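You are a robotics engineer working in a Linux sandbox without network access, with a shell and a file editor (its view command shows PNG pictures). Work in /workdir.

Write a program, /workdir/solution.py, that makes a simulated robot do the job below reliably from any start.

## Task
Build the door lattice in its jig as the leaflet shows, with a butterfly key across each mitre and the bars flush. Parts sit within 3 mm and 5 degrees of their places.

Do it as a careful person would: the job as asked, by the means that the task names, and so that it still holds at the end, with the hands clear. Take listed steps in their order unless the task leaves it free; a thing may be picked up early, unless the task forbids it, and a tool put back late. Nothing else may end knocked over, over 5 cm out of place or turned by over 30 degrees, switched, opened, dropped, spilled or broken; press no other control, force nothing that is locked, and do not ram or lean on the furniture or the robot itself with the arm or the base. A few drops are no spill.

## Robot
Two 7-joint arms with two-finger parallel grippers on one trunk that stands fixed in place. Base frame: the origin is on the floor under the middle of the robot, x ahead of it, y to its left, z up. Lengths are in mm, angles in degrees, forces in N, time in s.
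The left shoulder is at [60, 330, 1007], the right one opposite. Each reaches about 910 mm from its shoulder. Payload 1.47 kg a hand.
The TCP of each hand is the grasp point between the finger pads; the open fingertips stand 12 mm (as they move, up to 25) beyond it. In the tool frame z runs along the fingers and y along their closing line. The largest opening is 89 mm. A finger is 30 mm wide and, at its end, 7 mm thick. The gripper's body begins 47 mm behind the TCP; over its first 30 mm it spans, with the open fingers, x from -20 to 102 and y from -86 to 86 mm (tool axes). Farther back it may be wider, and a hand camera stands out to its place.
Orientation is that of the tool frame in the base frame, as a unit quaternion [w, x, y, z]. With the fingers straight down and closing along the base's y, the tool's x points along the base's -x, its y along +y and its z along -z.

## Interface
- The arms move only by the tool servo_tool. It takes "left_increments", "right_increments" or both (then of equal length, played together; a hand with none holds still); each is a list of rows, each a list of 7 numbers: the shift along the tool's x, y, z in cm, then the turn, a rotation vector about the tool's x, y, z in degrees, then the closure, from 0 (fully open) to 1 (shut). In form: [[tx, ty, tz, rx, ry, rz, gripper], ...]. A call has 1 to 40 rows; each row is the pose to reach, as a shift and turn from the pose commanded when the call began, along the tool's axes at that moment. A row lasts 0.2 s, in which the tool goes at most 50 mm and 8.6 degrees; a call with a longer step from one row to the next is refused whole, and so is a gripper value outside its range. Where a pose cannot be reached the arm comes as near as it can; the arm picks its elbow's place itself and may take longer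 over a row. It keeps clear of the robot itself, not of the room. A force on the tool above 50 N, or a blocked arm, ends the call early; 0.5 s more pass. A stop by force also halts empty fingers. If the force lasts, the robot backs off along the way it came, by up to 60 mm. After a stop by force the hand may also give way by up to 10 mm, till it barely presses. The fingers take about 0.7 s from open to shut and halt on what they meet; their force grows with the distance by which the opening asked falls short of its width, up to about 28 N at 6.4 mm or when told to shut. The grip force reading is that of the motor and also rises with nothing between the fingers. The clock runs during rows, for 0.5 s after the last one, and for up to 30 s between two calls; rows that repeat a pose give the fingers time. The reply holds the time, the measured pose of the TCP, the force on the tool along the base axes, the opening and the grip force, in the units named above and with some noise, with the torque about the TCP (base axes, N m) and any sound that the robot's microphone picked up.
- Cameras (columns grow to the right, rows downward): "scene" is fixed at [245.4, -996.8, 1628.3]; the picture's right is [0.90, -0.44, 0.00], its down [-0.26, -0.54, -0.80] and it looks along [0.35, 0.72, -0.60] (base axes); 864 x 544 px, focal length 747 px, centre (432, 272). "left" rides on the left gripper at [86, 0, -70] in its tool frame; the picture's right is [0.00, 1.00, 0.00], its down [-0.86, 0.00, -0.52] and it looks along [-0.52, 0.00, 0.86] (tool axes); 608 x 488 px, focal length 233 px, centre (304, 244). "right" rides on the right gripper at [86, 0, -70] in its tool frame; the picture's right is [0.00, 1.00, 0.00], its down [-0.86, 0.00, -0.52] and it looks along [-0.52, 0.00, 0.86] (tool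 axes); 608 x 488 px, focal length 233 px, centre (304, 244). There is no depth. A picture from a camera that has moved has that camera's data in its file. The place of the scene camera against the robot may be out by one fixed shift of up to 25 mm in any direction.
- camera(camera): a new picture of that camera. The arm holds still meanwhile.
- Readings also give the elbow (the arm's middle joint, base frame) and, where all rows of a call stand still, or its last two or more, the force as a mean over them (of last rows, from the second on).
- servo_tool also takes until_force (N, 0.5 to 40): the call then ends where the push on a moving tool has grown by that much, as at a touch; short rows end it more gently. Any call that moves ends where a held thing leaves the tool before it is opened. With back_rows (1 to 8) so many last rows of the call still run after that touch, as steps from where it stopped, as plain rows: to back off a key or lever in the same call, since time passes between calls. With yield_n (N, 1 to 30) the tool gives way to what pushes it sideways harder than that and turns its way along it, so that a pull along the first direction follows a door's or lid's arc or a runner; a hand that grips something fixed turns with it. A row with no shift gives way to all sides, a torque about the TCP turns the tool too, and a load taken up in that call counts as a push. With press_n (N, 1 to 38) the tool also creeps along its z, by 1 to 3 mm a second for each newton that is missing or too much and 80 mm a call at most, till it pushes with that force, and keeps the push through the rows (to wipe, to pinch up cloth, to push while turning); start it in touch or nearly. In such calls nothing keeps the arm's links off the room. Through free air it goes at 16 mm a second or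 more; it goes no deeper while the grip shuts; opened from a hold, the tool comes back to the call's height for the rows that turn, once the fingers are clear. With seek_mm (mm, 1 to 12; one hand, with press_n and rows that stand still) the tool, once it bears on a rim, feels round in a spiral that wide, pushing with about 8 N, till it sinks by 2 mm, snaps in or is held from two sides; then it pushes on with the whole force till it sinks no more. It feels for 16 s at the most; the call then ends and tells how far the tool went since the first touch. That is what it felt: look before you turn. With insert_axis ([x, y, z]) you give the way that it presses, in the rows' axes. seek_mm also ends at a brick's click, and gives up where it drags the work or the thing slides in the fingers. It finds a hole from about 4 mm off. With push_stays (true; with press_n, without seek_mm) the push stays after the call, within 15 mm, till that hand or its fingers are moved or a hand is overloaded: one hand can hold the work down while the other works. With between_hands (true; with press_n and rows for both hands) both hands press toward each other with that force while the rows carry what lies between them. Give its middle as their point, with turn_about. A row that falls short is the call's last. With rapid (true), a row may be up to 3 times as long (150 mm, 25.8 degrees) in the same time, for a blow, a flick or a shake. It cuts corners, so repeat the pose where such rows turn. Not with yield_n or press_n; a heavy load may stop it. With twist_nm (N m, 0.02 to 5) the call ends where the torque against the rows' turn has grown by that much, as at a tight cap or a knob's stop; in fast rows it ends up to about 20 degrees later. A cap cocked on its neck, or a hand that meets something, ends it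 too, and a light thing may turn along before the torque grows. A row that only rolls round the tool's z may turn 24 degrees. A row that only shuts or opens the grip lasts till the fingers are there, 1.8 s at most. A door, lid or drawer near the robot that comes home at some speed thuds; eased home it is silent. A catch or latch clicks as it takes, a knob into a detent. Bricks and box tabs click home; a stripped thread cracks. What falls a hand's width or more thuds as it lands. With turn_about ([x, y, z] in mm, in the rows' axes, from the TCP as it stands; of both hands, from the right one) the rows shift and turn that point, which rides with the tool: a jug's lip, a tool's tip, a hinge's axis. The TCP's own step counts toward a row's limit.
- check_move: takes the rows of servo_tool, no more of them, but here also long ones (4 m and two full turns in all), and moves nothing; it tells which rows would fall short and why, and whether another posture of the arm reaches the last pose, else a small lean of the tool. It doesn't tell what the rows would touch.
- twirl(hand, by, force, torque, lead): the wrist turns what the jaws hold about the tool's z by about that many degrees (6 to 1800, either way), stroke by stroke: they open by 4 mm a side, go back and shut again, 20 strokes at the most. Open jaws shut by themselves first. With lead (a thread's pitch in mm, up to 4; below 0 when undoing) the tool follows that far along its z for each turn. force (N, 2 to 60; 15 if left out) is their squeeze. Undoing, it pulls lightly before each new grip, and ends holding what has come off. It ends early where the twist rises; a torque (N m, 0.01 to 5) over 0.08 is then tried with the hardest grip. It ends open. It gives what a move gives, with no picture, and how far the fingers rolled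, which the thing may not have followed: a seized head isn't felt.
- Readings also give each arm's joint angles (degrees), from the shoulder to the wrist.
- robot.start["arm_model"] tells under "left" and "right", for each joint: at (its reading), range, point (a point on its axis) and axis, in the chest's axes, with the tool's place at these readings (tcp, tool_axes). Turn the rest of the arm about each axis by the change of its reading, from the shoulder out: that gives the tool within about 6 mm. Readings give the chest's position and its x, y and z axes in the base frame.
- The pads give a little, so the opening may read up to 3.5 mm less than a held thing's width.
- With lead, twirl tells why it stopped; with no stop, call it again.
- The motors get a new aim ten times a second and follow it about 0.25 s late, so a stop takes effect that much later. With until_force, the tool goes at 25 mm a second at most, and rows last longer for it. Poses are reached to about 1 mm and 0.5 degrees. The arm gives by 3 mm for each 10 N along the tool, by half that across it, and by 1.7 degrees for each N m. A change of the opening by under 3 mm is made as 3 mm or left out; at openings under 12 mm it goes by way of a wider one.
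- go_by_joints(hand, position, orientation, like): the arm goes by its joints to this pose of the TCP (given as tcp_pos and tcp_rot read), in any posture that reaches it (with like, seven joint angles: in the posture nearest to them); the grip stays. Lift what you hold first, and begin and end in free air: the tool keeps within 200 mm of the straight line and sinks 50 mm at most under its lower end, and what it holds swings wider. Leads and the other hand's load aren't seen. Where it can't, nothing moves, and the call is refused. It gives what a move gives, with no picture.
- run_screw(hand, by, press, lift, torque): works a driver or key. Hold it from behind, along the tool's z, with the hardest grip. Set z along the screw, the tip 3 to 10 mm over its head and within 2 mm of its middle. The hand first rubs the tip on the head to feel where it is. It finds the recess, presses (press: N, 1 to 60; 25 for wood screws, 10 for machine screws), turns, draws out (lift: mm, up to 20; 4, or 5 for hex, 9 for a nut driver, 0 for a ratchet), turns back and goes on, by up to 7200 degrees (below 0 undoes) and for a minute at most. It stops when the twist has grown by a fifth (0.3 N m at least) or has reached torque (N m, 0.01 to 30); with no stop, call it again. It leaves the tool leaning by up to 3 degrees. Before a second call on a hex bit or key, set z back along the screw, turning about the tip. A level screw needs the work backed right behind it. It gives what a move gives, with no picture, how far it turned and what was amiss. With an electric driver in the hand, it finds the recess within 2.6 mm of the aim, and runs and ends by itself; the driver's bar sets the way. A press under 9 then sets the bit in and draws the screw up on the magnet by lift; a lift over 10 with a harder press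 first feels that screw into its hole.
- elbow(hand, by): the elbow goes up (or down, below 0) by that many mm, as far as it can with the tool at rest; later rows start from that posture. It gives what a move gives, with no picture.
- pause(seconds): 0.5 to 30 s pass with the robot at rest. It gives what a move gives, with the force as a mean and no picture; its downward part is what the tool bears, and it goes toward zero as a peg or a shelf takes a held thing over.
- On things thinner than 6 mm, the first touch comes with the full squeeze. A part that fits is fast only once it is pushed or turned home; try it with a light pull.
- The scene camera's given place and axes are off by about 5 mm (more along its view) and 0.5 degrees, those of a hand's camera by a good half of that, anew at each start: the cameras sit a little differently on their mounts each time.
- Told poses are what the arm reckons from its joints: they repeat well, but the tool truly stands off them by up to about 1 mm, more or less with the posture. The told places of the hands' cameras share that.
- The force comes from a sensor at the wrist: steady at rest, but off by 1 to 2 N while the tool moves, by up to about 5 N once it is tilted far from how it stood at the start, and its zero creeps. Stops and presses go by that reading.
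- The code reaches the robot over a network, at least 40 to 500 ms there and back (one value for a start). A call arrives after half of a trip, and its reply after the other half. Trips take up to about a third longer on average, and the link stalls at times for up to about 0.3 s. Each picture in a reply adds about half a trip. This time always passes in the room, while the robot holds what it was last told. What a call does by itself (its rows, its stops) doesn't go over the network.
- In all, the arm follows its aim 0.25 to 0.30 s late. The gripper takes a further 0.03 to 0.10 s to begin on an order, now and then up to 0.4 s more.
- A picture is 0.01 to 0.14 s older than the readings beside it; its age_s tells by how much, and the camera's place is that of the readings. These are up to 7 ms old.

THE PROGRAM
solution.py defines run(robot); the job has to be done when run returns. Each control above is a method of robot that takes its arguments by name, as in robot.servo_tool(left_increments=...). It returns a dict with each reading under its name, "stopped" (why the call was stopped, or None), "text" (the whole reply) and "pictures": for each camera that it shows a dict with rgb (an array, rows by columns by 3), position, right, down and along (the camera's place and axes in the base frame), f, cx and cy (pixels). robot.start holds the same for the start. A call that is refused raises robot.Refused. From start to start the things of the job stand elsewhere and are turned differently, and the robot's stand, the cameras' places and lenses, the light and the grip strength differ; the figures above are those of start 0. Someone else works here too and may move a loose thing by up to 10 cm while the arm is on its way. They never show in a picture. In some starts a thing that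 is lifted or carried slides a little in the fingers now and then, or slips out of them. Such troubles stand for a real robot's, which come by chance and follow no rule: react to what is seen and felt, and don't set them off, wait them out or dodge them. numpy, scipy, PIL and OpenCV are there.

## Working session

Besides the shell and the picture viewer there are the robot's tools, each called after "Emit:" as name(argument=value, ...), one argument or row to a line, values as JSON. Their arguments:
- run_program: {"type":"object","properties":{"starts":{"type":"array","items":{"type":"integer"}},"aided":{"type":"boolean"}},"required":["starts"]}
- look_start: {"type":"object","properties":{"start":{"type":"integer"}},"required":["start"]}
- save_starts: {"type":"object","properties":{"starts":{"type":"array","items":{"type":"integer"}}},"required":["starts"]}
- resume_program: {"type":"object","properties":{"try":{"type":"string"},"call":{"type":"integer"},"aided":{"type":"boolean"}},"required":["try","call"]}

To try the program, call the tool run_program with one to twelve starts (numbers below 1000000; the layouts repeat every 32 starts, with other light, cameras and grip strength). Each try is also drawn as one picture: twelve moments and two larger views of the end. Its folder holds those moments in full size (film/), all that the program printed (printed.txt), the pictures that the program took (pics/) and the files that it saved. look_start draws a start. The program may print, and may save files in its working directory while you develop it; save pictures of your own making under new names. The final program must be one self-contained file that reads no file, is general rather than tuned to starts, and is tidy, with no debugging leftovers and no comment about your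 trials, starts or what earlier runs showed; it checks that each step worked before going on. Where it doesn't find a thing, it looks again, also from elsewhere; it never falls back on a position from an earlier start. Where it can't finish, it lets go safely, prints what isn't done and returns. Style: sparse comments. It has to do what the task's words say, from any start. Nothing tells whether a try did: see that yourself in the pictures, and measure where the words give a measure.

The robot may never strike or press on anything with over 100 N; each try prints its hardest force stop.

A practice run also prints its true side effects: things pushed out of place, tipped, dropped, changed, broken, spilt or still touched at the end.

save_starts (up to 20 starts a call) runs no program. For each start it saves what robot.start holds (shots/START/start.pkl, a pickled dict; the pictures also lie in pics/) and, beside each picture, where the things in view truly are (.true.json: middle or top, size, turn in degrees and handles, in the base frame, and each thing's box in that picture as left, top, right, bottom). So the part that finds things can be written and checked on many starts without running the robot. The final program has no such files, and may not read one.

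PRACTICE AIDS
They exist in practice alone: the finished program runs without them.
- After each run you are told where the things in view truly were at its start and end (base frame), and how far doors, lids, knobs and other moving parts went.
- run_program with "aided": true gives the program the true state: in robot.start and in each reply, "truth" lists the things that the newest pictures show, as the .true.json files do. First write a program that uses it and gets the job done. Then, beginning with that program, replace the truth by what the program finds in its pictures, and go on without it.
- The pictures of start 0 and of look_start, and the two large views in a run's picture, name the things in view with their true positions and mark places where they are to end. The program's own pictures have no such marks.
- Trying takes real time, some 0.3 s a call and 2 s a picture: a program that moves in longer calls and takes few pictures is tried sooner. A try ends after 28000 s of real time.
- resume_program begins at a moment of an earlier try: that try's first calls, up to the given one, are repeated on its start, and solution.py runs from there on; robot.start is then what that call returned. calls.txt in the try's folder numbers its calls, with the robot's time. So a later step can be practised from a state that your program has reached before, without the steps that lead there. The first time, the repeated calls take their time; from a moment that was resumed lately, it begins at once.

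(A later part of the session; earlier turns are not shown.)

```bash
cd /workdir && cat src/b_vision.py src/c_find.py
```

```text
# Fitting shapes to the edges in pictures

JIG_TO_HOUSING = np.array([0.771, 0.775, 0.835])
ON_LEVEL, NEAR_LEVEL, ANYHOW = (9, 9, 0.3, 0, 0, 9), (9, 9, 9, 0.5, 0.5, 9), (9, 9, 9, 9, 9, 9)


class Shot:
    """A picture of a hand camera, with the best known pose of that camera."""

    def __init__(self, picture, camera, mount, opening):
        self.image = np.asarray(picture["rgb"], np.float32)
        self.focal, self.centre = picture["f"], np.array([picture["cx"], picture["cy"]]) - 0.5
        self.camera, self.mount, self.opening = camera, mount, opening
        rows, columns = self.image.shape[:2]
        housing = self.image[-rows // 15:-3, 3 * columns // 8:5 * columns // 8]
        self.grey = np.median(housing, axis=(0, 1)).clip(20) * JIG_TO_HOUSING
        mask = np.ones(self.image.shape[:2], np.uint8)
        mask[2:-2, 2:-2] = 0
        for corners in corners_of(hand_boxes(opening)[:9]):
            outline = self.project(apply(self.tool, corners)).astype(np.int32)
            cv2.fillConvexPoly(mask, cv2.convexHull(outline), 1)
        self.free = cv2.dilate(mask, np.ones((11, 11))) == 0

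    @property
    def tool(self):
        return self.camera @ inv(self.mount)

    @property
    def eye(self):
        return self.camera[:3, 3]

    def project(self, points):
        local = (points - self.eye) @ self.camera[:3, :3]
        return self.centre + self.focal * local[..., :2] / local[..., 2:].clip(1.0)

    def sees(self, pixels):
        column, row = np.moveaxis(np.rint(pixels).astype(int), -1, 0)
        rows, columns = self.free.shape
        return self.free[row.clip(0, rows - 1), column.clip(0, columns - 1)]

    def sample(self, pixels, method=cv2.INTER_CUBIC):
        pixels = pixels.astype(np.float32)
        return cv2.remap(self.image, pixels[..., 0], pixels[..., 1], method,
                         borderMode=cv2.BORDER_REPLICATE)

    def trace(self, points, tangents):
        pixels = self.project(points)
        along = unit(self.project(points + 0.1 * tangents) - pixels)
        return pixels, along, along[:, ::-1] * (1, -1)

    def in_sight(self, points, owner, things):
        index = np.flatnonzero(self.sees(self.project(points)))
        for other in things:
            if len(index):
                local = inv(other.pose)
                index = index[~other.shape.hides(apply(local, points[index]), apply(local, self.eye),
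                                                 0.02 if other is owner else 0.0)]
        return index

    def clear_edges(self, things, wanted):
        """For each wanted thing, its edge samples that are in sight and apart from other edges."""
        spans = {t: self.project(apply(t.pose, t.shape.hull)) for t in things}

        def overlap(a, b):
            return (spans[a].min(0) < spans[b].max(0) + 4).all() and (spans[b].min(0) < spans[a].max(0) + 4).all()

        visible, traces = {}, []
        for thing in things:
            if any(overlap(thing, other) and (thing.pale or not other.pale) for other in wanted):
                points = apply(thing.pose, thing.shape.points)
                index = self.in_sight(points, thing, [t for t in things if overlap(t, thing)])
                visible[thing] = index
                traces.append(self.trace(points[index], thing.shape.tangents[index] @ thing.pose[:3, :3].T))
        pixels, _, normals = (np.vstack(column) for column in zip(*traces))
        alone = np.ones(len(pixels), bool)
        pairs = cKDTree(pixels).query_pairs(3.0, output_type="ndarray")
        for own, other in (pairs.T, pairs.T[::-1]):
            gap = pixels[own] - pixels[other]
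            across = np.abs((gap * normals[own]).sum(1))
            alike = np.abs((normals[own] * normals[other]).sum(1)) > 0.6
            alone[own[(across > 0.5) & (alike | ((gap ** 2).sum(1) - across ** 2 < 1))]] = False
        parts = np.split(alone, np.cumsum([len(index) for index in visible.values()])[:-1])
        return {t: index[ok] for (t, index), ok in zip(visible.items(), parts) if t in wanted}

    def match(self, points, tangents, span):
        """Offset (px) from each edge sample to the edge nearby, its weight, and px per mm of shift."""
        pixels, along, normals = self.trace(points, tangents)
        steps = np.arange(-span - 2.5, span + 2.6, 0.5)
        line = pixels[:, None] + steps[:, None] * normals[:, None]
        profile = sum(self.sample(line + k * along[:, None]) for k in (-1, 0, 1)) / 3
        slope = 2 * np.linalg.norm(gaussian_filter1d(profile, 1.3, axis=1, order=1), axis=2)
        peaks = (slope >= np.roll(slope, 1, 1)) & (slope > np.roll(slope, -1, 1)) & (np.abs(steps) <= span)
        best = (slope * peaks * np.exp(-0.85 * (steps / span) ** 2)).argmax(1).clip(1, len(steps) - 2)
        rows = np.arange(len(best))
        before, peak, after = (slope[rows, best + k] for k in (-1, 0, 1))
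        offset = steps[best] + (0.25 * (before - after) / np.minimum(before - 2 * peak + after, -1e-6)).clip(-1, 1)
        weight = np.where(peaks[rows, best] & (peak > 3.5), np.minimum(peak / 15, 1), 0)
        axes = self.camera[:3, :3]
        depth = (points - self.eye) @ axes[:, 2]
        gain = np.column_stack([self.focal * normals, -((pixels - self.centre) * normals).sum(1)])
        return offset, weight, gain / depth[:, None] @ axes.T


def match_edges(shot, thing, index, span):
    """Points, offsets (px), weights, px per mm of shift, and px per mm that the thing seems to swell."""
    shape, axes = thing.shape, thing.pose[:3, :3]
    points = apply(thing.pose, shape.points[index])
    offset, weight, gain = shot.match(points, shape.tangents[index] @ axes.T, span)
    weight = weight * np.where(thing.crisp(index), 1.0, 0.25)
    return points, offset, weight, gain, (gain * (shape.outward[index] @ axes.T)).sum(1)


def robust_step(pivot, prior, freedom, matches, span, sign=1):
    """The motion about the pivot that best closes the matched offsets."""
    points, offset, weight, gain, swell = (np.concatenate(column) for column in zip(*matches))
    gain = sign * gain @ pivot[:3, :3]
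    slope = np.column_stack([gain, np.radians(np.cross(apply(inv(pivot), points), gain)), swell])
    gone = inv(prior) @ pivot
    gone, stiffness = np.r_[gone[:3, 3], turn_of(gone), 0], np.maximum((*freedom, 0.5), 1e-4) ** -2.0
    step = np.zeros(7)
    for scale in np.geomspace(span, max(0.3, span / 5), 6):
        trust = weight / (1 + ((offset - slope @ step) / scale) ** 2)
        step = np.linalg.solve(slope.T @ (slope * trust[:, None]) + np.diag(stiffness),
                               slope.T @ (trust * offset) - stiffness * gone)
    return pivot @ frame(step[:3], step[3:6]) @ inv(pivot)


def fit_thing(thing, shots, things, freedom, spans=(5, 3, 2, 1.5), pivot=None):
    """Moves the thing onto its edges; freedom is the spread of shifts and turns at the pivot."""
    things = [t for t in things if t is not thing] + [thing]
    if pivot is None:
        pivot = flat(*thing.hull.mean(0), yaw_of(thing.pose))
    prior = pivot
    for count, span in enumerate(spans):
        if count % 2 == 0:
            seen = [(shot, shot.clear_edges(things, [thing])[thing]) for shot in shots]
            seen = [(shot, index) for shot, index in seen if len(index)]
        if not seen:
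            return 0.0
        motion = robust_step(pivot, prior, freedom, [match_edges(s, thing, i, span) for s, i in seen], span)
        thing.pose, pivot = motion @ thing.pose, motion @ pivot
    return support(thing, seen)


def support(thing, seen):
    """Share of the expected edges that are there, for the worse of two edge directions."""
    found, crosswise = [], []
    for shot, index in seen:
        _, offset, weight, gain, _ = match_edges(shot, thing, index, 3)
        crisp, across = thing.crisp(index), np.abs(thing.shape.tangents[index, 0]) < 0.9
        leeway = 0.25 + 0.008 * across * np.abs(thing.shape.points[index, 0])
        near = np.abs(offset) < 0.55 + leeway * np.linalg.norm(gain, axis=1)
        found += list((near & (weight > 0))[crisp])
        crosswise += list(across[crisp])
    found, crosswise = np.array(found, bool), np.array(crosswise, bool)
    shares = [found[group].mean() for group in (crosswise, ~crosswise) if group.sum() > 2]
    return min(shares) if len(found) > 15 else 0.0


def fit_camera(shot, things, landmarks):
    """Corrects the camera's pose by things whose places are settled."""
    seen = []
    for thing, index in shot.clear_edges(things, landmarks).items():
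        rays = apply(thing.pose, thing.shape.points[index]) - shot.eye
        index = index[unit(rays)[:, 2] < -0.45]
        if len(index) > 20:
            seen.append((thing, index))
    start, freedom = shot.camera, (0.5, 0.5, 0.5, 0.04, 0.04, 0.04)
    for span in (4, 3, 2, 1.5) if seen else ():
        matches = [match_edges(shot, thing, index, span) for thing, index in seen]
        shot.camera = robust_step(shot.camera, start, freedom, matches, span, -1) @ shot.camera


def fit_mount(shots, jig):
    """The error of a camera's told pose, from several views of the jig, which is located too."""
    told, values = [shot.camera for shot in shots], np.zeros(10)

    def misfit(values, views):
        error, place = frame(values[:3], values[3:6]), jig.pose @ flat(*values[6:])
        gaps = [inv(place) @ camera @ error @ seen for camera, seen in views]
        return np.concatenate([values[:3] / 4, values[3:6] / 0.4]
                              + [np.r_[gap[:3, 3] / 0.2, turn_of(gap) / 0.06] for gap in gaps])

    for spans in ((10, 7, 4, 3, 2, 1.5), (4, 3, 2, 1.5), (2, 1.5)):
        views = []
        for shot, camera in zip(shots, told):
            shot.camera = camera @ frame(values[:3], values[3:6])
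            seen = Thing("jig", jig.pose @ flat(*values[6:]))
            if fit_thing(seen, [shot], [], (8, 8, 8, 0.7, 0.7, 0.7), spans) > 0.65:
                views.append((camera, inv(shot.camera) @ seen.pose))
        if len(views) < 3:
            return None
        fit = least_squares(misfit, values, loss="soft_l1", args=(views,))
        values = fit.x
    print('mount', len(views), values.round(2), 'rms', np.sqrt((fit.fun[6:].reshape(-1, 6) ** 2).mean(0)).round(2))  # DBG
    if len(views) < 5 or np.abs(fit.fun).mean() > 3:
        return None
    jig.pose = jig.pose @ flat(*values[6:])
    return frame(values[:3], values[3:6])


# Finding things

def tint(kind, colours, grey):
    """From 0 to 1: how well colours, taken relative to the jig's grey, suit the kind."""
    red, green, blue = np.moveaxis(np.log(colours.clip(1) / grey), -1, 0)

    def ramp(value, low, high):
        return np.clip((value - low) / (high - low), 0, 1)

    if kind in ("jig", "rack"):
        return ramp(red + blue - 2 * green, -0.22, -0.1) * ramp(np.abs(blue - red), 0.2, 0.1) * ramp(green, 0.55, 0.3)
    if kind == "rail":
        return ramp(red - green, 0.14, 0.28)
    glare = ramp(colours[..., 0], 235, 252)
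    return ramp(red - blue + 0.13 * glare, 0.08, 0.22) * ramp(red - green, -0.12, 0.0) * ramp(green, -0.35, 0.15)


class TopView:
    """The pictures, laid together on a level plane."""

    def __init__(self, shots, kind, centre, half, height, cell):
        self.cell, self.origin = cell, np.subtract(centre, half)
        xs, ys = (np.arange(c - h, c + h, cell) for c, h in zip(centre, half))
        grid = np.stack([*np.meshgrid(xs, ys, indexing="ij"), np.full((len(xs), len(ys)), height)], -1)
        layers, total = np.zeros((*grid.shape[:2], 3)), np.zeros(grid.shape[:2])
        for shot in shots:
            pixels = shot.project(grid)
            weight = shot.sees(pixels) * (-unit(grid - shot.eye)[..., 2]) ** 6
            if not weight.any():
                continue
            colours = shot.sample(pixels, cv2.INTER_LINEAR)
            smooth = cv2.GaussianBlur(np.log(colours + 15), (0, 0), 0.9)
            slope = (cv2.Sobel(smooth, -1, 0, 1) + 1j * cv2.Sobel(smooth, -1, 1, 0)) / 8
            doubled = (slope ** 2).sum(2)
            doubled /= np.abs(doubled) + 0.03 ** 2
            layers += weight[..., None] * np.dstack([tint(kind, colours, shot.grey), doubled.real, doubled.imag])
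            total += weight
        layers /= total[..., None].clip(1e-9)
        self.tint, self.edges = layers[..., 0].astype(np.float32), layers[..., 1] + 1j * layers[..., 2]

    def at(self, layer, points):
        index = np.rint((points - self.origin) / self.cell).astype(int).clip(0, np.array(layer.shape) - 1)
        return layer[index[..., 0], index[..., 1]]


def footprint(shape, pose, cell, half):
    image = np.zeros((2 * half + 1, 2 * half + 1), np.uint8)
    for corners in apply(pose, shape.corners):
        outline = np.rint((corners[:, 1::-1] / cell + half) * 16).astype(np.int32)
        cv2.fillConvexPoly(image, cv2.convexHull(outline), 1, shift=4)
    return image


def likely_places(view, shape, lying, taken, most):
    """Places and yaws where a patch of the right tint has the thing's outline."""
    radius = np.linalg.norm(apply(lying, shape.hull)[:, :2], axis=1).max()
    half = int(radius / view.cell) + 4
    free = view.tint.copy()
    for thing in taken:
        outline = (apply(thing.pose, thing.shape.hull)[:, :2] - view.origin)[:, ::-1] / view.cell
        cv2.fillConvexPoly(free, cv2.convexHull(np.rint(outline).astype(np.int32)), 0)
    best, yaws = np.zeros(free.shape), np.zeros(free.shape)
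    for yaw in np.arange(-90, 90, 4 if radius > 50 else 15):
        inside = footprint(shape, flat(0, 0, 0, yaw) @ lying, view.cell, half)
        ring = cv2.dilate(inside, np.ones((5, 5))) - inside
        score = cv2.filter2D(free, -1, (inside / inside.sum() - 0.7 * ring / ring.sum()).astype(np.float32),
                             borderType=cv2.BORDER_CONSTANT)
        yaws[score > best] = yaw
        best = np.maximum(best, score)
    cells = np.dstack([*np.indices(best.shape), np.zeros(best.shape)]) * view.cell + (*view.origin, 0)
    size = np.abs(apply(lying, shape.hull)).max(0)[:2]
    for _ in range(most):
        peak = np.unravel_index(best.argmax(), best.shape)
        if best[peak] < 0.22:
            return
        place = flat(*cells[peak], yaws[peak])
        yield place
        best[(np.abs(apply(inv(place), cells)[..., :2]) < size + 7).all(2)] = 0


def snap_to_edges(shots, kind, place, lying):
    """The pose near this place at which the outline of the top face meets most edges."""
    shape = SHAPES[kind]
    points, tangents = apply(lying, shape.points), shape.tangents @ lying[:3, :3].T
    top = np.flatnonzero((points[:, 2] > points[:, 2].max() - (4 if kind == "key" else 1))
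                         & (np.abs(tangents[:, 2]) < 0.5))
    top = top[::1 + len(top) // 300]
    points, doubled = points[top], -(tangents[top, 0] + 1j * tangents[top, 1]) ** 2
    crosswise = np.abs(tangents[top, 0]) < 0.9
    weights = np.where(crosswise, 1 / max(crosswise.sum(), 1), 1 / max((~crosswise).sum(), 1))
    radius = np.linalg.norm(points[:, :2], axis=1).max()
    half = np.abs(points @ place[:3, :3].T).max(0)[:2] + 25
    view = TopView(shots, kind, place[:2, 3], half, place[2, 3] + points[:, 2].mean(), 1.0)
    shifts = np.array(list(itertools.product(range(-12, 13), range(-7, 8), [0]))) @ place[:3, :3].T
    yaws = np.arange(-5, 5.1, 0.5) if radius > 50 else np.arange(-90, 90, 4.0)
    if kind == "rail" or (radius > 50 and lying[2, 2] < 0.9):
        yaws = np.r_[yaws, yaws + 180]
    options = []
    for yaw in yaws:
        pose = place @ flat(0, 0, 0, yaw)
        edges = view.at(view.edges, (apply(pose, points) + shifts[:, None])[..., :2])
        scores = (edges @ (weights * np.conj(doubled * np.exp(2j * np.radians(yaw_of(pose)))))).real
        options.append((scores.max(), frame(shifts[scores.argmax()]) @ pose @ lying))
    return max(options, key=lambda option: option[0])[1]


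def best_shots(shots, thing):
    """Up to three pictures that show most of the thing from nearest by, the best one first."""
    points = apply(thing.pose, thing.shape.points[::10])
    worth = {shot: np.mean(shot.sees(shot.project(points)) / np.linalg.norm(points - shot.eye, axis=1) ** 3)
             for shot in shots}
    ranked = sorted(shots, key=worth.get, reverse=True)[:3]
    return [shot for shot in ranked if worth[shot] >= 0.3 * worth[ranked[0]]]


def likeness(thing, shots, things, unseen=0.0):
    """Fits the thing on its level; from 0 to 1, how well edges, colour and free room bear it out."""
    shape, up, others = thing.shape, thing.up, [other for other in things if other is not thing]
    top = (shape.points - 3 * shape.outward * (up == 0))[shape.points @ up > (shape.hull @ up).max() - 3.5]
    shares, weights = [], []
    for shot in best_shots(shots, thing):
        seen = Thing(thing.kind, thing.pose)
        share = fit_thing(seen, [shot], others, ON_LEVEL)
        face = apply(seen.pose, top)
        face = face[shot.in_sight(face, seen, others)]
        if len(face) > 0.3 * len(top):
            thing.pose = thing.pose if shares else seen.pose
            colour = tint(thing.kind, shot.sample(shot.project(face[None])), shot.grey).mean()
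            shares.append(min(share, 0.3 + colour) * (np.abs(seen.hull - thing.hull).max() < 6))
            weights.append((len(face) / np.linalg.norm(face.mean(0) - shot.eye)) ** 3)
    core = apply(thing.pose, shape.points - 3 * shape.outward)
    thing.note = np.round(shares, 2)  # DBG
    if not shares:
        return unseen
    if any(t.shape.contains(apply(inv(t.pose), core)).mean() > 0.05 for t in others):
        return 0.0
    return (max(shares) + np.average(shares, weights=weights)) / 2


def merit(option):
    """A plain top fits a notched one too, but not the other way round."""
    share, thing = option
    return share + 0.2 * (share > 0.8 and not thing.plain)


def candidates(kinds, shots, things, region, level, lying=np.eye(4), freedom=ON_LEVEL, most=14):
    """Likeness and pose of things of these like kinds, other than those known, at about this level."""
    shape, fixture = SHAPES[kinds[0]], kinds[0] in FIXTURES
    view = TopView(shots, kinds[0], *region, level + apply(lying, shape.hull)[:, 2].max(), 4.0 if fixture else 2.5)
    taken = [t for t in things if (fixture or t.kind not in FIXTURES) and t.hull[:, 2].max() > level + 3]
    for place in likely_places(view, shape, lying, taken, most):
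        place = raised(place, level)
        near = best_shots(shots, Thing(kinds[0], place @ lying))
        options = []
        for kind in kinds:
            thing = Thing(kind, snap_to_edges(near if freedom is ON_LEVEL else near[:1], kind, place, lying))
            if freedom is not ON_LEVEL:
                fit_thing(thing, near[:1], things, freedom, (6, 4, 3, 2))
                fit_thing(thing, near, things, freedom, (7, 5))
            options.append((likeness(thing, near, things), thing))
        for o in options: o[1].notes = [q[0] for q in options]  # DBG
        yield max(options, key=merit)
```

```bash
cd /workdir && cat src/d_arm.py src/e_plan.py
```

```text
# Arms

class Trouble(Exception):
    """A step that didn't work out and may be tried again."""


class Arm:
    def __init__(self, robot, side):
        self.robot, self.side = robot, side
        self.sign = 1 if side == "left" else -1
        model, chest = robot.start["arm_model"][side], np.array(robot.start["chest position"])
        self.zero, self.limits = np.array(model["at"]), np.array(model["range"])
        self.points, self.axes = np.array(model["point"]) + chest, unit(np.array(model["axis"]))
        self.rest = frame(model["tcp"] + chest, turn_of(np.array(model["tool_axes"]).T))
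        self.shoulder = self.points[0]
        self.length = (np.linalg.norm(self.points[3] - self.shoulder)
                       + np.linalg.norm(self.points[4] - self.points[3]))
        wrist = apply(inv(self.rest), self.points[4])
        self.wrist_back, self.wrist_aside = -wrist[2], np.hypot(*wrist[:2])
        self.closure, self.told_mounts, self.mount_error = 0.0, [], np.eye(4)
        self.held, self.grip, self.width = None, None, 0.0
        self.read(robot.start)
        self.aim = self.pose
        # Both turn true poses into the arm's own: over the whole bench, and where it last looked.
        self.bias, self.drift = np.eye(4), np.eye(4)

    def read(self, reply):
        w, x, y, z = reply[self.side + "_tcp_rot"]
        self.pose = frame(reply[self.side + "_tcp_pos"], Rotation.from_quat([x, y, z, w]).as_rotvec(degrees=True))
        self.joints = np.array(reply[self.side + "_joint angles"])
        self.opening = reply[self.side + "_width"]
        self.force = np.array(reply[self.side + "_ft_force"])  # DBG

    def arrive(self, reply, goal):
        """Takes in the reply to a move; tells why it was stopped, if it was."""
        self.read(reply)
        stopped, (distance, angle) = reply["stopped"], apart(self.pose, goal)
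        self.aim = self.pose if stopped or distance > 2 or angle > 1 else goal
        if self.held and (abs(self.opening - self.width) > 3 or "left the tool" in (stopped or "")):
            self.held.pose = self.pose @ self.grip
            raise Trouble(f"the {self.held.kind} slipped out of the fingers")
        return stopped

    def forward(self, joints):
        motion, points, axes = np.eye(4), [], []
        for point, axis, angle in zip(self.points, self.axes, joints - self.zero):
            points.append(apply(motion, point))
            axes.append(motion[:3, :3] @ axis)
            link = frame(turn=axis * angle)
            link[:3, 3] = point - link[:3, :3] @ point
            motion = motion @ link
        return motion @ self.rest, np.array(points), np.array(axes)

    def slack(self, poses):
        """How far the arm is from being stretched straight at these tool poses."""
        along = poses[..., :3, 2]
        offset = poses[..., :3, 3] - self.wrist_back * along - self.shoulder
        aside = np.linalg.norm(np.cross(offset, along), axis=-1) - self.wrist_aside
        return self.length - np.hypot((offset * along).sum(-1), aside)

    def twist(self, poses):
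        """The tool's heading, counted from the direction in which the arm reaches."""
        offset = poses[..., :3, 3] - self.wrist_back * poses[..., :3, 2] - self.shoulder
        return wrap(heading_of(poses) - np.degrees(np.arctan2(offset[1], offset[0])))

    def posture(self, pose):
        """Joint angles that reach the pose with the elbow up and the wrist straight, or None."""
        offset = pose[:3, 3] - self.wrist_back * pose[:3, 2] - self.shoulder
        joints = np.array([np.degrees(np.arctan2(offset[1], offset[0])) * self.axes[0, 2], 25, 0, 95, 0, 50,
                           -self.twist(pose) * (self.axes[6] @ self.rest[:3, 2])])
        low, high = self.limits[:, 0] + 6, self.limits[:, 1] - 6
        low[3] = 27
        for count in range(50):
            reached, points, axes = self.forward(joints)
            error = np.r_[(pose - reached)[:3, 3] / 300, np.radians(turn_of(pose @ inv(reached)))]
            if count > 20 and np.abs(error).max() < 3e-4:
                return joints
            slope = np.vstack([np.cross(axes, reached[:3, 3] - points).T / 300, axes.T])
            ease = -np.radians(joints) * (0, 0, 0.5, 0, 0.12, 0, 0) * (count < 20)
            step = ease + slope.T @ np.linalg.solve(slope @ slope.T + 1e-4 * np.eye(6), error - slope @ ease)
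            joints = np.clip(joints + np.degrees(step) * min(1, 0.4 / (np.abs(step).max() + 1e-9)), low, high)
        return None

    def play(self, poses, **options):
        """Follows the poses, one a row."""
        rows = []
        for pose in poses:
            step = inv(self.aim) @ pose
            rows.append([float(v) for v in (*step[:3, 3] / 10, *turn_of(step), self.closure)])
        try:
            reply = self.robot.servo_tool(**{self.side + "_increments": rows}, **options)
        except self.robot.Refused as refusal:
            raise Trouble(f"a move was refused: {refusal}") from refusal
        return self.arrive(reply, poses[-1])

    def glide(self, *goals, stride=20.0, **options):
        """Goes straight from pose to pose, by stride mm a row."""
        poses = [self.aim]
        for goal in goals:
            distance, angle = apart(poses[-1], goal)
            count = int(np.clip(max(distance / stride, angle / 6) + 1, 1, 38 // len(goals)))
            poses += [between(poses[-1], goal, k / count) for k in range(1, count + 1)]
        return self.play(poses[1:] + poses[-1:], **options)

    def open_to(self, opening):
        self.closure = float(np.clip(1 - opening / FULL_OPENING, 0, 1))
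        self.play([self.aim] * 2)

    def work_down(self, seat, force, radius):
        """Lowers the tool to the seat and circles where it catches; gives the height that is left."""
        self.glide(raised(seat, -3), stride=2, until_force=5)
        for _ in range(3):
            left = self.pose[2, 3] - seat[2, 3]
            dbg('   caught', round(left, 2), (self.pose - seat)[:2, 3], self.force)  # DBG
            if left < 1.3:
                break
            here = raised(seat, left - 1.2)
            circle = [frame((radius * np.cos(a), radius * np.sin(a), 0)) @ here for a in np.arange(14) / 2]
            self.play(circle + [here] * 2)
            self.glide(raised(seat, -3), stride=2, until_force=force)
            if self.pose[2, 3] - seat[2, 3] > left - 1:
                break
        return self.pose[2, 3] - seat[2, 3]

    def outline(self):
        """Corners of the hand and of what it holds, in the tool frame."""
        corners = corners_of(hand_boxes(self.opening)).reshape(-1, 3)
        return np.vstack([corners, apply(self.grip, self.held.shape.hull)]) if self.held else corners

    def sweep(self, goal):
        """The poses that a move by the joints passes through."""
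        joints = self.posture(goal)
        if joints is None:
            raise Trouble("a pose is out of reach")
        return [self.forward(step)[0] for step in np.linspace(self.joints, joints, 11)]

    def swing(self, goal, splits=3):
        """Goes through free air by the joints, in pieces that keep near the straight line."""
        poses = self.sweep(goal)
        lowest = np.array([apply(pose, self.outline())[:, 2].min() for pose in poses])
        sag = (np.linspace(lowest[0], lowest[-1], len(poses)) - lowest).max()
        bulge = poses[5][:3, 3] - (poses[0][:3, 3] + goal[:3, 3]) / 2
        turned = flat(0, 0, 0, wrap(np.diff([heading_of(pose) for pose in poses])).sum() / 2)
        middle = between(turned @ poses[0], inv(turned) @ goal, 0.5)
        middle[:3, 3] = poses[5][:3, 3] - bulge
        if splits and (sag > 7 or np.linalg.norm(bulge) > 25) and self.posture(middle) is not None:
            self.swing(middle, splits - 1)
            self.swing(goal, splits - 1)
            return
        x, y, z, w = (float(v) for v in Rotation.from_matrix(goal[:3, :3]).as_quat())
        try:
            stopped = self.arrive(self.robot.go_by_joints(
                hand=self.side, position=goal[:3, 3].tolist(), orientation=[w, x, y, z],
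                like=self.posture(goal).tolist()), goal)
        except self.robot.Refused as e:
            dbg('refused', e, goal[:3, 3])  # DBG
            stopped = self.glide(middle, goal, stride=30)
        if stopped:
            raise Trouble(stopped)

    def shoot(self):
        picture = self.robot.camera(camera=self.side)["pictures"][self.side]
        axes = np.array([picture["right"], picture["down"], picture["along"]]).T
        told = frame(picture["position"], turn_of(axes))
        mount = inv(self.pose) @ told
        self.told_mounts.append(np.r_[mount[:3, 3], turn_of(mount)])
        mount = frame(*np.median(self.told_mounts, axis=0).reshape(2, 3))
        return Shot(picture, inv(self.bias) @ told @ self.mount_error, mount @ self.mount_error, self.opening)


# Planning

@functools.lru_cache(maxsize=None)
def hand_points(opening):
    """Points along the edges of the hand's boxes, close together near the fingertips."""
    points = []
    for corners, (i, j) in itertools.product(corners_of(hand_boxes(opening)), BOX_EDGES):
        spacing = 2.2 if min(corners[i, 2], corners[j, 2]) > 0 else 4 if corners[j, 2] > 0 else 12
        points += list(np.linspace(corners[i], corners[j], int(np.linalg.norm(corners[j] - corners[i]) / spacing) + 2))
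    return np.array(points)


def leaflet_gap(jig, points):
    """Distance of the points from the leaflet, which leans back from the jig's far edge."""
    x, y, z = np.moveaxis(apply(inv(jig.pose), points), -1, 0)
    return np.maximum.reduce([0.5 * z - 0.866 * (x - JIG_HALF - 6), np.abs(y) - 330, z - 275]).min(-1)


def viewpoint(arm, jig, point, distance, twist=0.0, lean=25.0):
    """A tool pose in reach from which the camera sees the point above the fingers."""
    toward = unit((point - arm.shoulder) * (1, 1, 0))
    heading = np.degrees(np.arctan2(toward[1], toward[0])) + twist
    pose = leaning(point, heading, lean) @ frame(-(CAMERA_PLACE + distance * GAZE))
    while arm.slack(pose) < 30 or leaflet_gap(jig, apply(pose, hand_points(FULL_OPENING))) < 25:
        pose = frame(-10 * toward) @ pose
    return pose


class Relief:
    """Heights of the known things around a point, also grown sideways by several margins."""

    MARGINS, CELL, HALF = (0.5, 1.0, 1.5, 2.5, 4.0, 6.0), 0.5, 170

    def __init__(self, jig, things, centre):
        self.jig, self.origin = jig, np.asarray(centre[:2]) - self.HALF
        size = int(2 * self.HALF / self.CELL)
        self.heights = np.full((size, size), jig.pose[2, 3], np.float32)
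        prisms = [corners for thing in things for corners in apply(thing.pose, thing.shape.corners)]
        prisms += list(apply(jig.pose, corners_of([box(-91, 91, -91, 91, 0, JIG_PLATE)])))
        cells = np.indices((size, size)).transpose(1, 2, 0) * self.CELL + self.origin
        for corners in prisms:
            low, high = self.index(corners.min(0) - 1), self.index(corners.max(0) + 1)
            window = np.s_[low[0]:high[0], low[1]:high[1]]
            sides = ConvexHull(corners[:, :2]).equations
            inside = (cells[window] @ sides[:, :2].T + sides[:, 2] < 0.01).all(2)
            self.heights[window] = np.maximum(self.heights[window], inside * corners[:, 2].max())

    def index(self, points):
        index = np.rint((points[..., :2] - self.origin) / self.CELL).astype(int).clip(0, len(self.heights) - 1)
        return index[..., 0], index[..., 1]

    def grown(self):
        kernels = [cv2.getStructuringElement(cv2.MORPH_ELLIPSE, (int(2 * m / self.CELL) + 1,) * 2) for m in self.MARGINS]
        return np.dstack([cv2.dilate(self.heights, kernel) for kernel in kernels])

    def clearance(self, tool, opening):
        points = apply(tool, hand_points(opening))
        if leaflet_gap(self.jig, points) < 3:
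            return 0.0
        points = points[points[:, 2] < self.jig.pose[2, 3] + 60]
        free = (self.grown[self.index(points)] + 0.9 < points[:, 2:]).all(0)
        return max(itertools.compress(self.MARGINS, free), default=0.0)


class Grip:
    """A way to hold a part; the toe lies between the lowest corners of the two pads."""

    def __init__(self, toe, heading, lean, width, cost, spares=(4.6, 8.6, 13), lying=np.eye(4)):
        self.pose = inv(lying) @ leaning(toe, heading, lean) @ frame((15 * np.sign(lean), 0, -tip_length(width)))
        self.width, self.openings, self.cost = width, [width + spare for spare in spares], cost
        self.note = (np.round(toe, 1), heading, lean, width, turn_of(lying).round())  # DBG


def grips_across(width, top, toe_heights, places, lying=np.eye(4)):
    for (toe, extra), place, heading, lean in itertools.product(toe_heights, places, (0, 180), (10, 20, 30, 40)):
        slope = np.tan(np.radians(lean))
        back = (min((top - toe) / slope, 28) - (top - toe) * slope) / 2 * np.cos(np.radians(heading))
        yield Grip((place - back, 0, toe), heading, lean, width,
                   extra + abs(place) / 30 + abs(lean - 21) / 20, lying=lying)


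def rail_grips():
    yield from grips_across(32, 22, ((5, 0), (10, 0.5), (15, 3)), (0, 25, -25, 50, -50))
    # With the fingertips in two pockets, the hand can stand in front of the rail.
    for (place, width), lean in itertools.product(((0, 43.3), (46, 31.3), (-46, 31.3)), (14, 18, 22, 26)):
        toe = (place, 11.2 + 30 * np.cos(np.radians(lean)), 4.3)
        yield Grip(toe, -90, lean, width, 1 + abs(place) / 40 + lean / 10, (2.0,))


def bar_grips(notches_up):
    yield from grips_across(8, 18, ((6.8, 0), (11.5, 2)), (0, 46))
    for (place, width), lean in itertools.product(((0, 42.9), (46, 30.9), (-46, 30.9)), (15, 25, 35, 45)):
        if notches_up:
            yield Grip((place, -2, 10.3), 90, lean, width, 1 + abs(place) / 40 + lean / 25, (2.4,))


def key_grips():
    for (toe, extra), lean in itertools.product(((5.0, 0), (9.5, 1)), (10, 20, 30, 40)):
        yield Grip((0, -7, toe), 90, lean, 27.7, extra + abs(lean - 16) / 12)
        yield Grip((-14.5, 0, toe), 0, lean, 15.6, extra + 2.5 + lean / 30)
    # By a corner, a key can be tipped through a right angle.
    for toe, heading, lean, width in (((0, -9, 2), 90, 60, 27.7), ((0, 20, 2), 90, -30, 27.7),
                                      ((-4, 0, 2), 0, 60, 15.6), ((15, 0, 2), 0, -30, 15.6)):
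        yield Grip(toe, heading, lean, width, 8)


def toppled_grips(kind):
    for turn, yaw in itertools.product(TOPPLED[kind], (0, 90) if kind == "key" else (0,)):
        lying = flat(0, 0, 0, yaw) @ resting(kind, turn)
        _, width, top = np.ptp(apply(lying, SHAPES[kind].hull), axis=0)
        toes = ((max(1.8, top - 13), 0), (top - 4.5, 4))
        yield from grips_across(width, top, toes, (0,) if kind == "key" else (0, 46, -46), lying)


GRIPS = {kind: [*grips, *toppled_grips(kind)] for kind, grips in (
    ("rail", rail_grips()), ("key", key_grips()), ("lower bar", bar_grips(True)), ("upper bar", bar_grips(False)))}
Hold = collections.namedtuple("Hold", "cost pose opening")
Plan = collections.namedtuple("Plan", "cost part arm grip opening start goal")


def strain(arm, tool):
    """How awkward this tool pose is for the arm."""
    slack = min(arm.slack(tool), arm.slack(raised(tool, 50)))
    twist = abs(arm.twist(tool))
    return np.inf if slack < 10 or twist > 150 else 40 / slack + (twist / 110) ** 2 + max(0, slack - 400) / 60


def holds(jig, things, arms, part, grips, picking=True):
    """For each arm and grip that can hold the part: the cost, the part's pose and the opening."""
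    relief, options = Relief(jig, things + [part], part.pose[:3, 3]), {}
    for pose, grip in itertools.product(like_poses(part.kind, part.pose), grips):
        tool = pose @ grip.pose
        costs = [strain(arm, tool) for arm in arms if tool[2, 2] < -0.4 and abs(tool[2, 1]) < 0.72]
        if min(costs, default=np.inf) < np.inf:
            gap, opening = max((relief.clearance(tool, o), -o) for o in grip.openings[:3 if picking else 1])
            for arm, cost in zip(arms, costs if gap else ()):
                cost += (3 if picking else 0.5) / gap
                if cost < options.get((arm, grip), (np.inf,))[0]:
                    options[arm, grip] = Hold(cost, pose, -opening)
    return options


def best_plan(part, takes, gives, setbacks):
    """The easiest arm and grip that serve both for taking the part and for putting it down."""
    costs = {way: takes[way].cost + gives[way].cost + way[1].cost + setbacks[way] for way in takes if way in gives}
    for arm, grip in sorted(costs, key=costs.get)[:6]:
        take, give = takes[arm, grip], gives[arm, grip]
        if all(arm.posture(hold.pose @ grip.pose) is not None for hold in (take, give)):
            return Plan(costs[arm, grip], part, arm, grip, take.opening, take.pose, give.pose)
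    return None


def cheapest(plans):
    return min(filter(None, plans), key=lambda plan: plan.cost, default=None)


def lattice_places():
    """Name, kind and pose in the jig of every part, in the order of the leaflet."""
    sides = (("near", -90), ("right", 0), ("far", 90), ("left", 180))
    for name, yaw in sides:
        yield f"{name} rail", "rail", flat(0, 0, JIG_FLOOR, yaw) @ flat(0, -RAIL_OFFSET, 0)
    for (near, x), (side, y) in itertools.product((("far", 1), ("near", -1)), (("left", 1), ("right", -1))):
        yield f"{near} {side} key", "key", flat(x * RAIL_OFFSET, y * RAIL_OFFSET, FRAME_TOP - 8, -45 * x * y)
    for number, line in enumerate(BAR_LINES, 1):
        yield f"lower bar {number}", "lower bar", flat(-line, 0, FRAME_TOP - 18, 90)
    for number, line in enumerate(BAR_LINES, 1):
        yield f"upper bar {number}", "upper bar", flat(0, -line, FRAME_TOP - 18)
```

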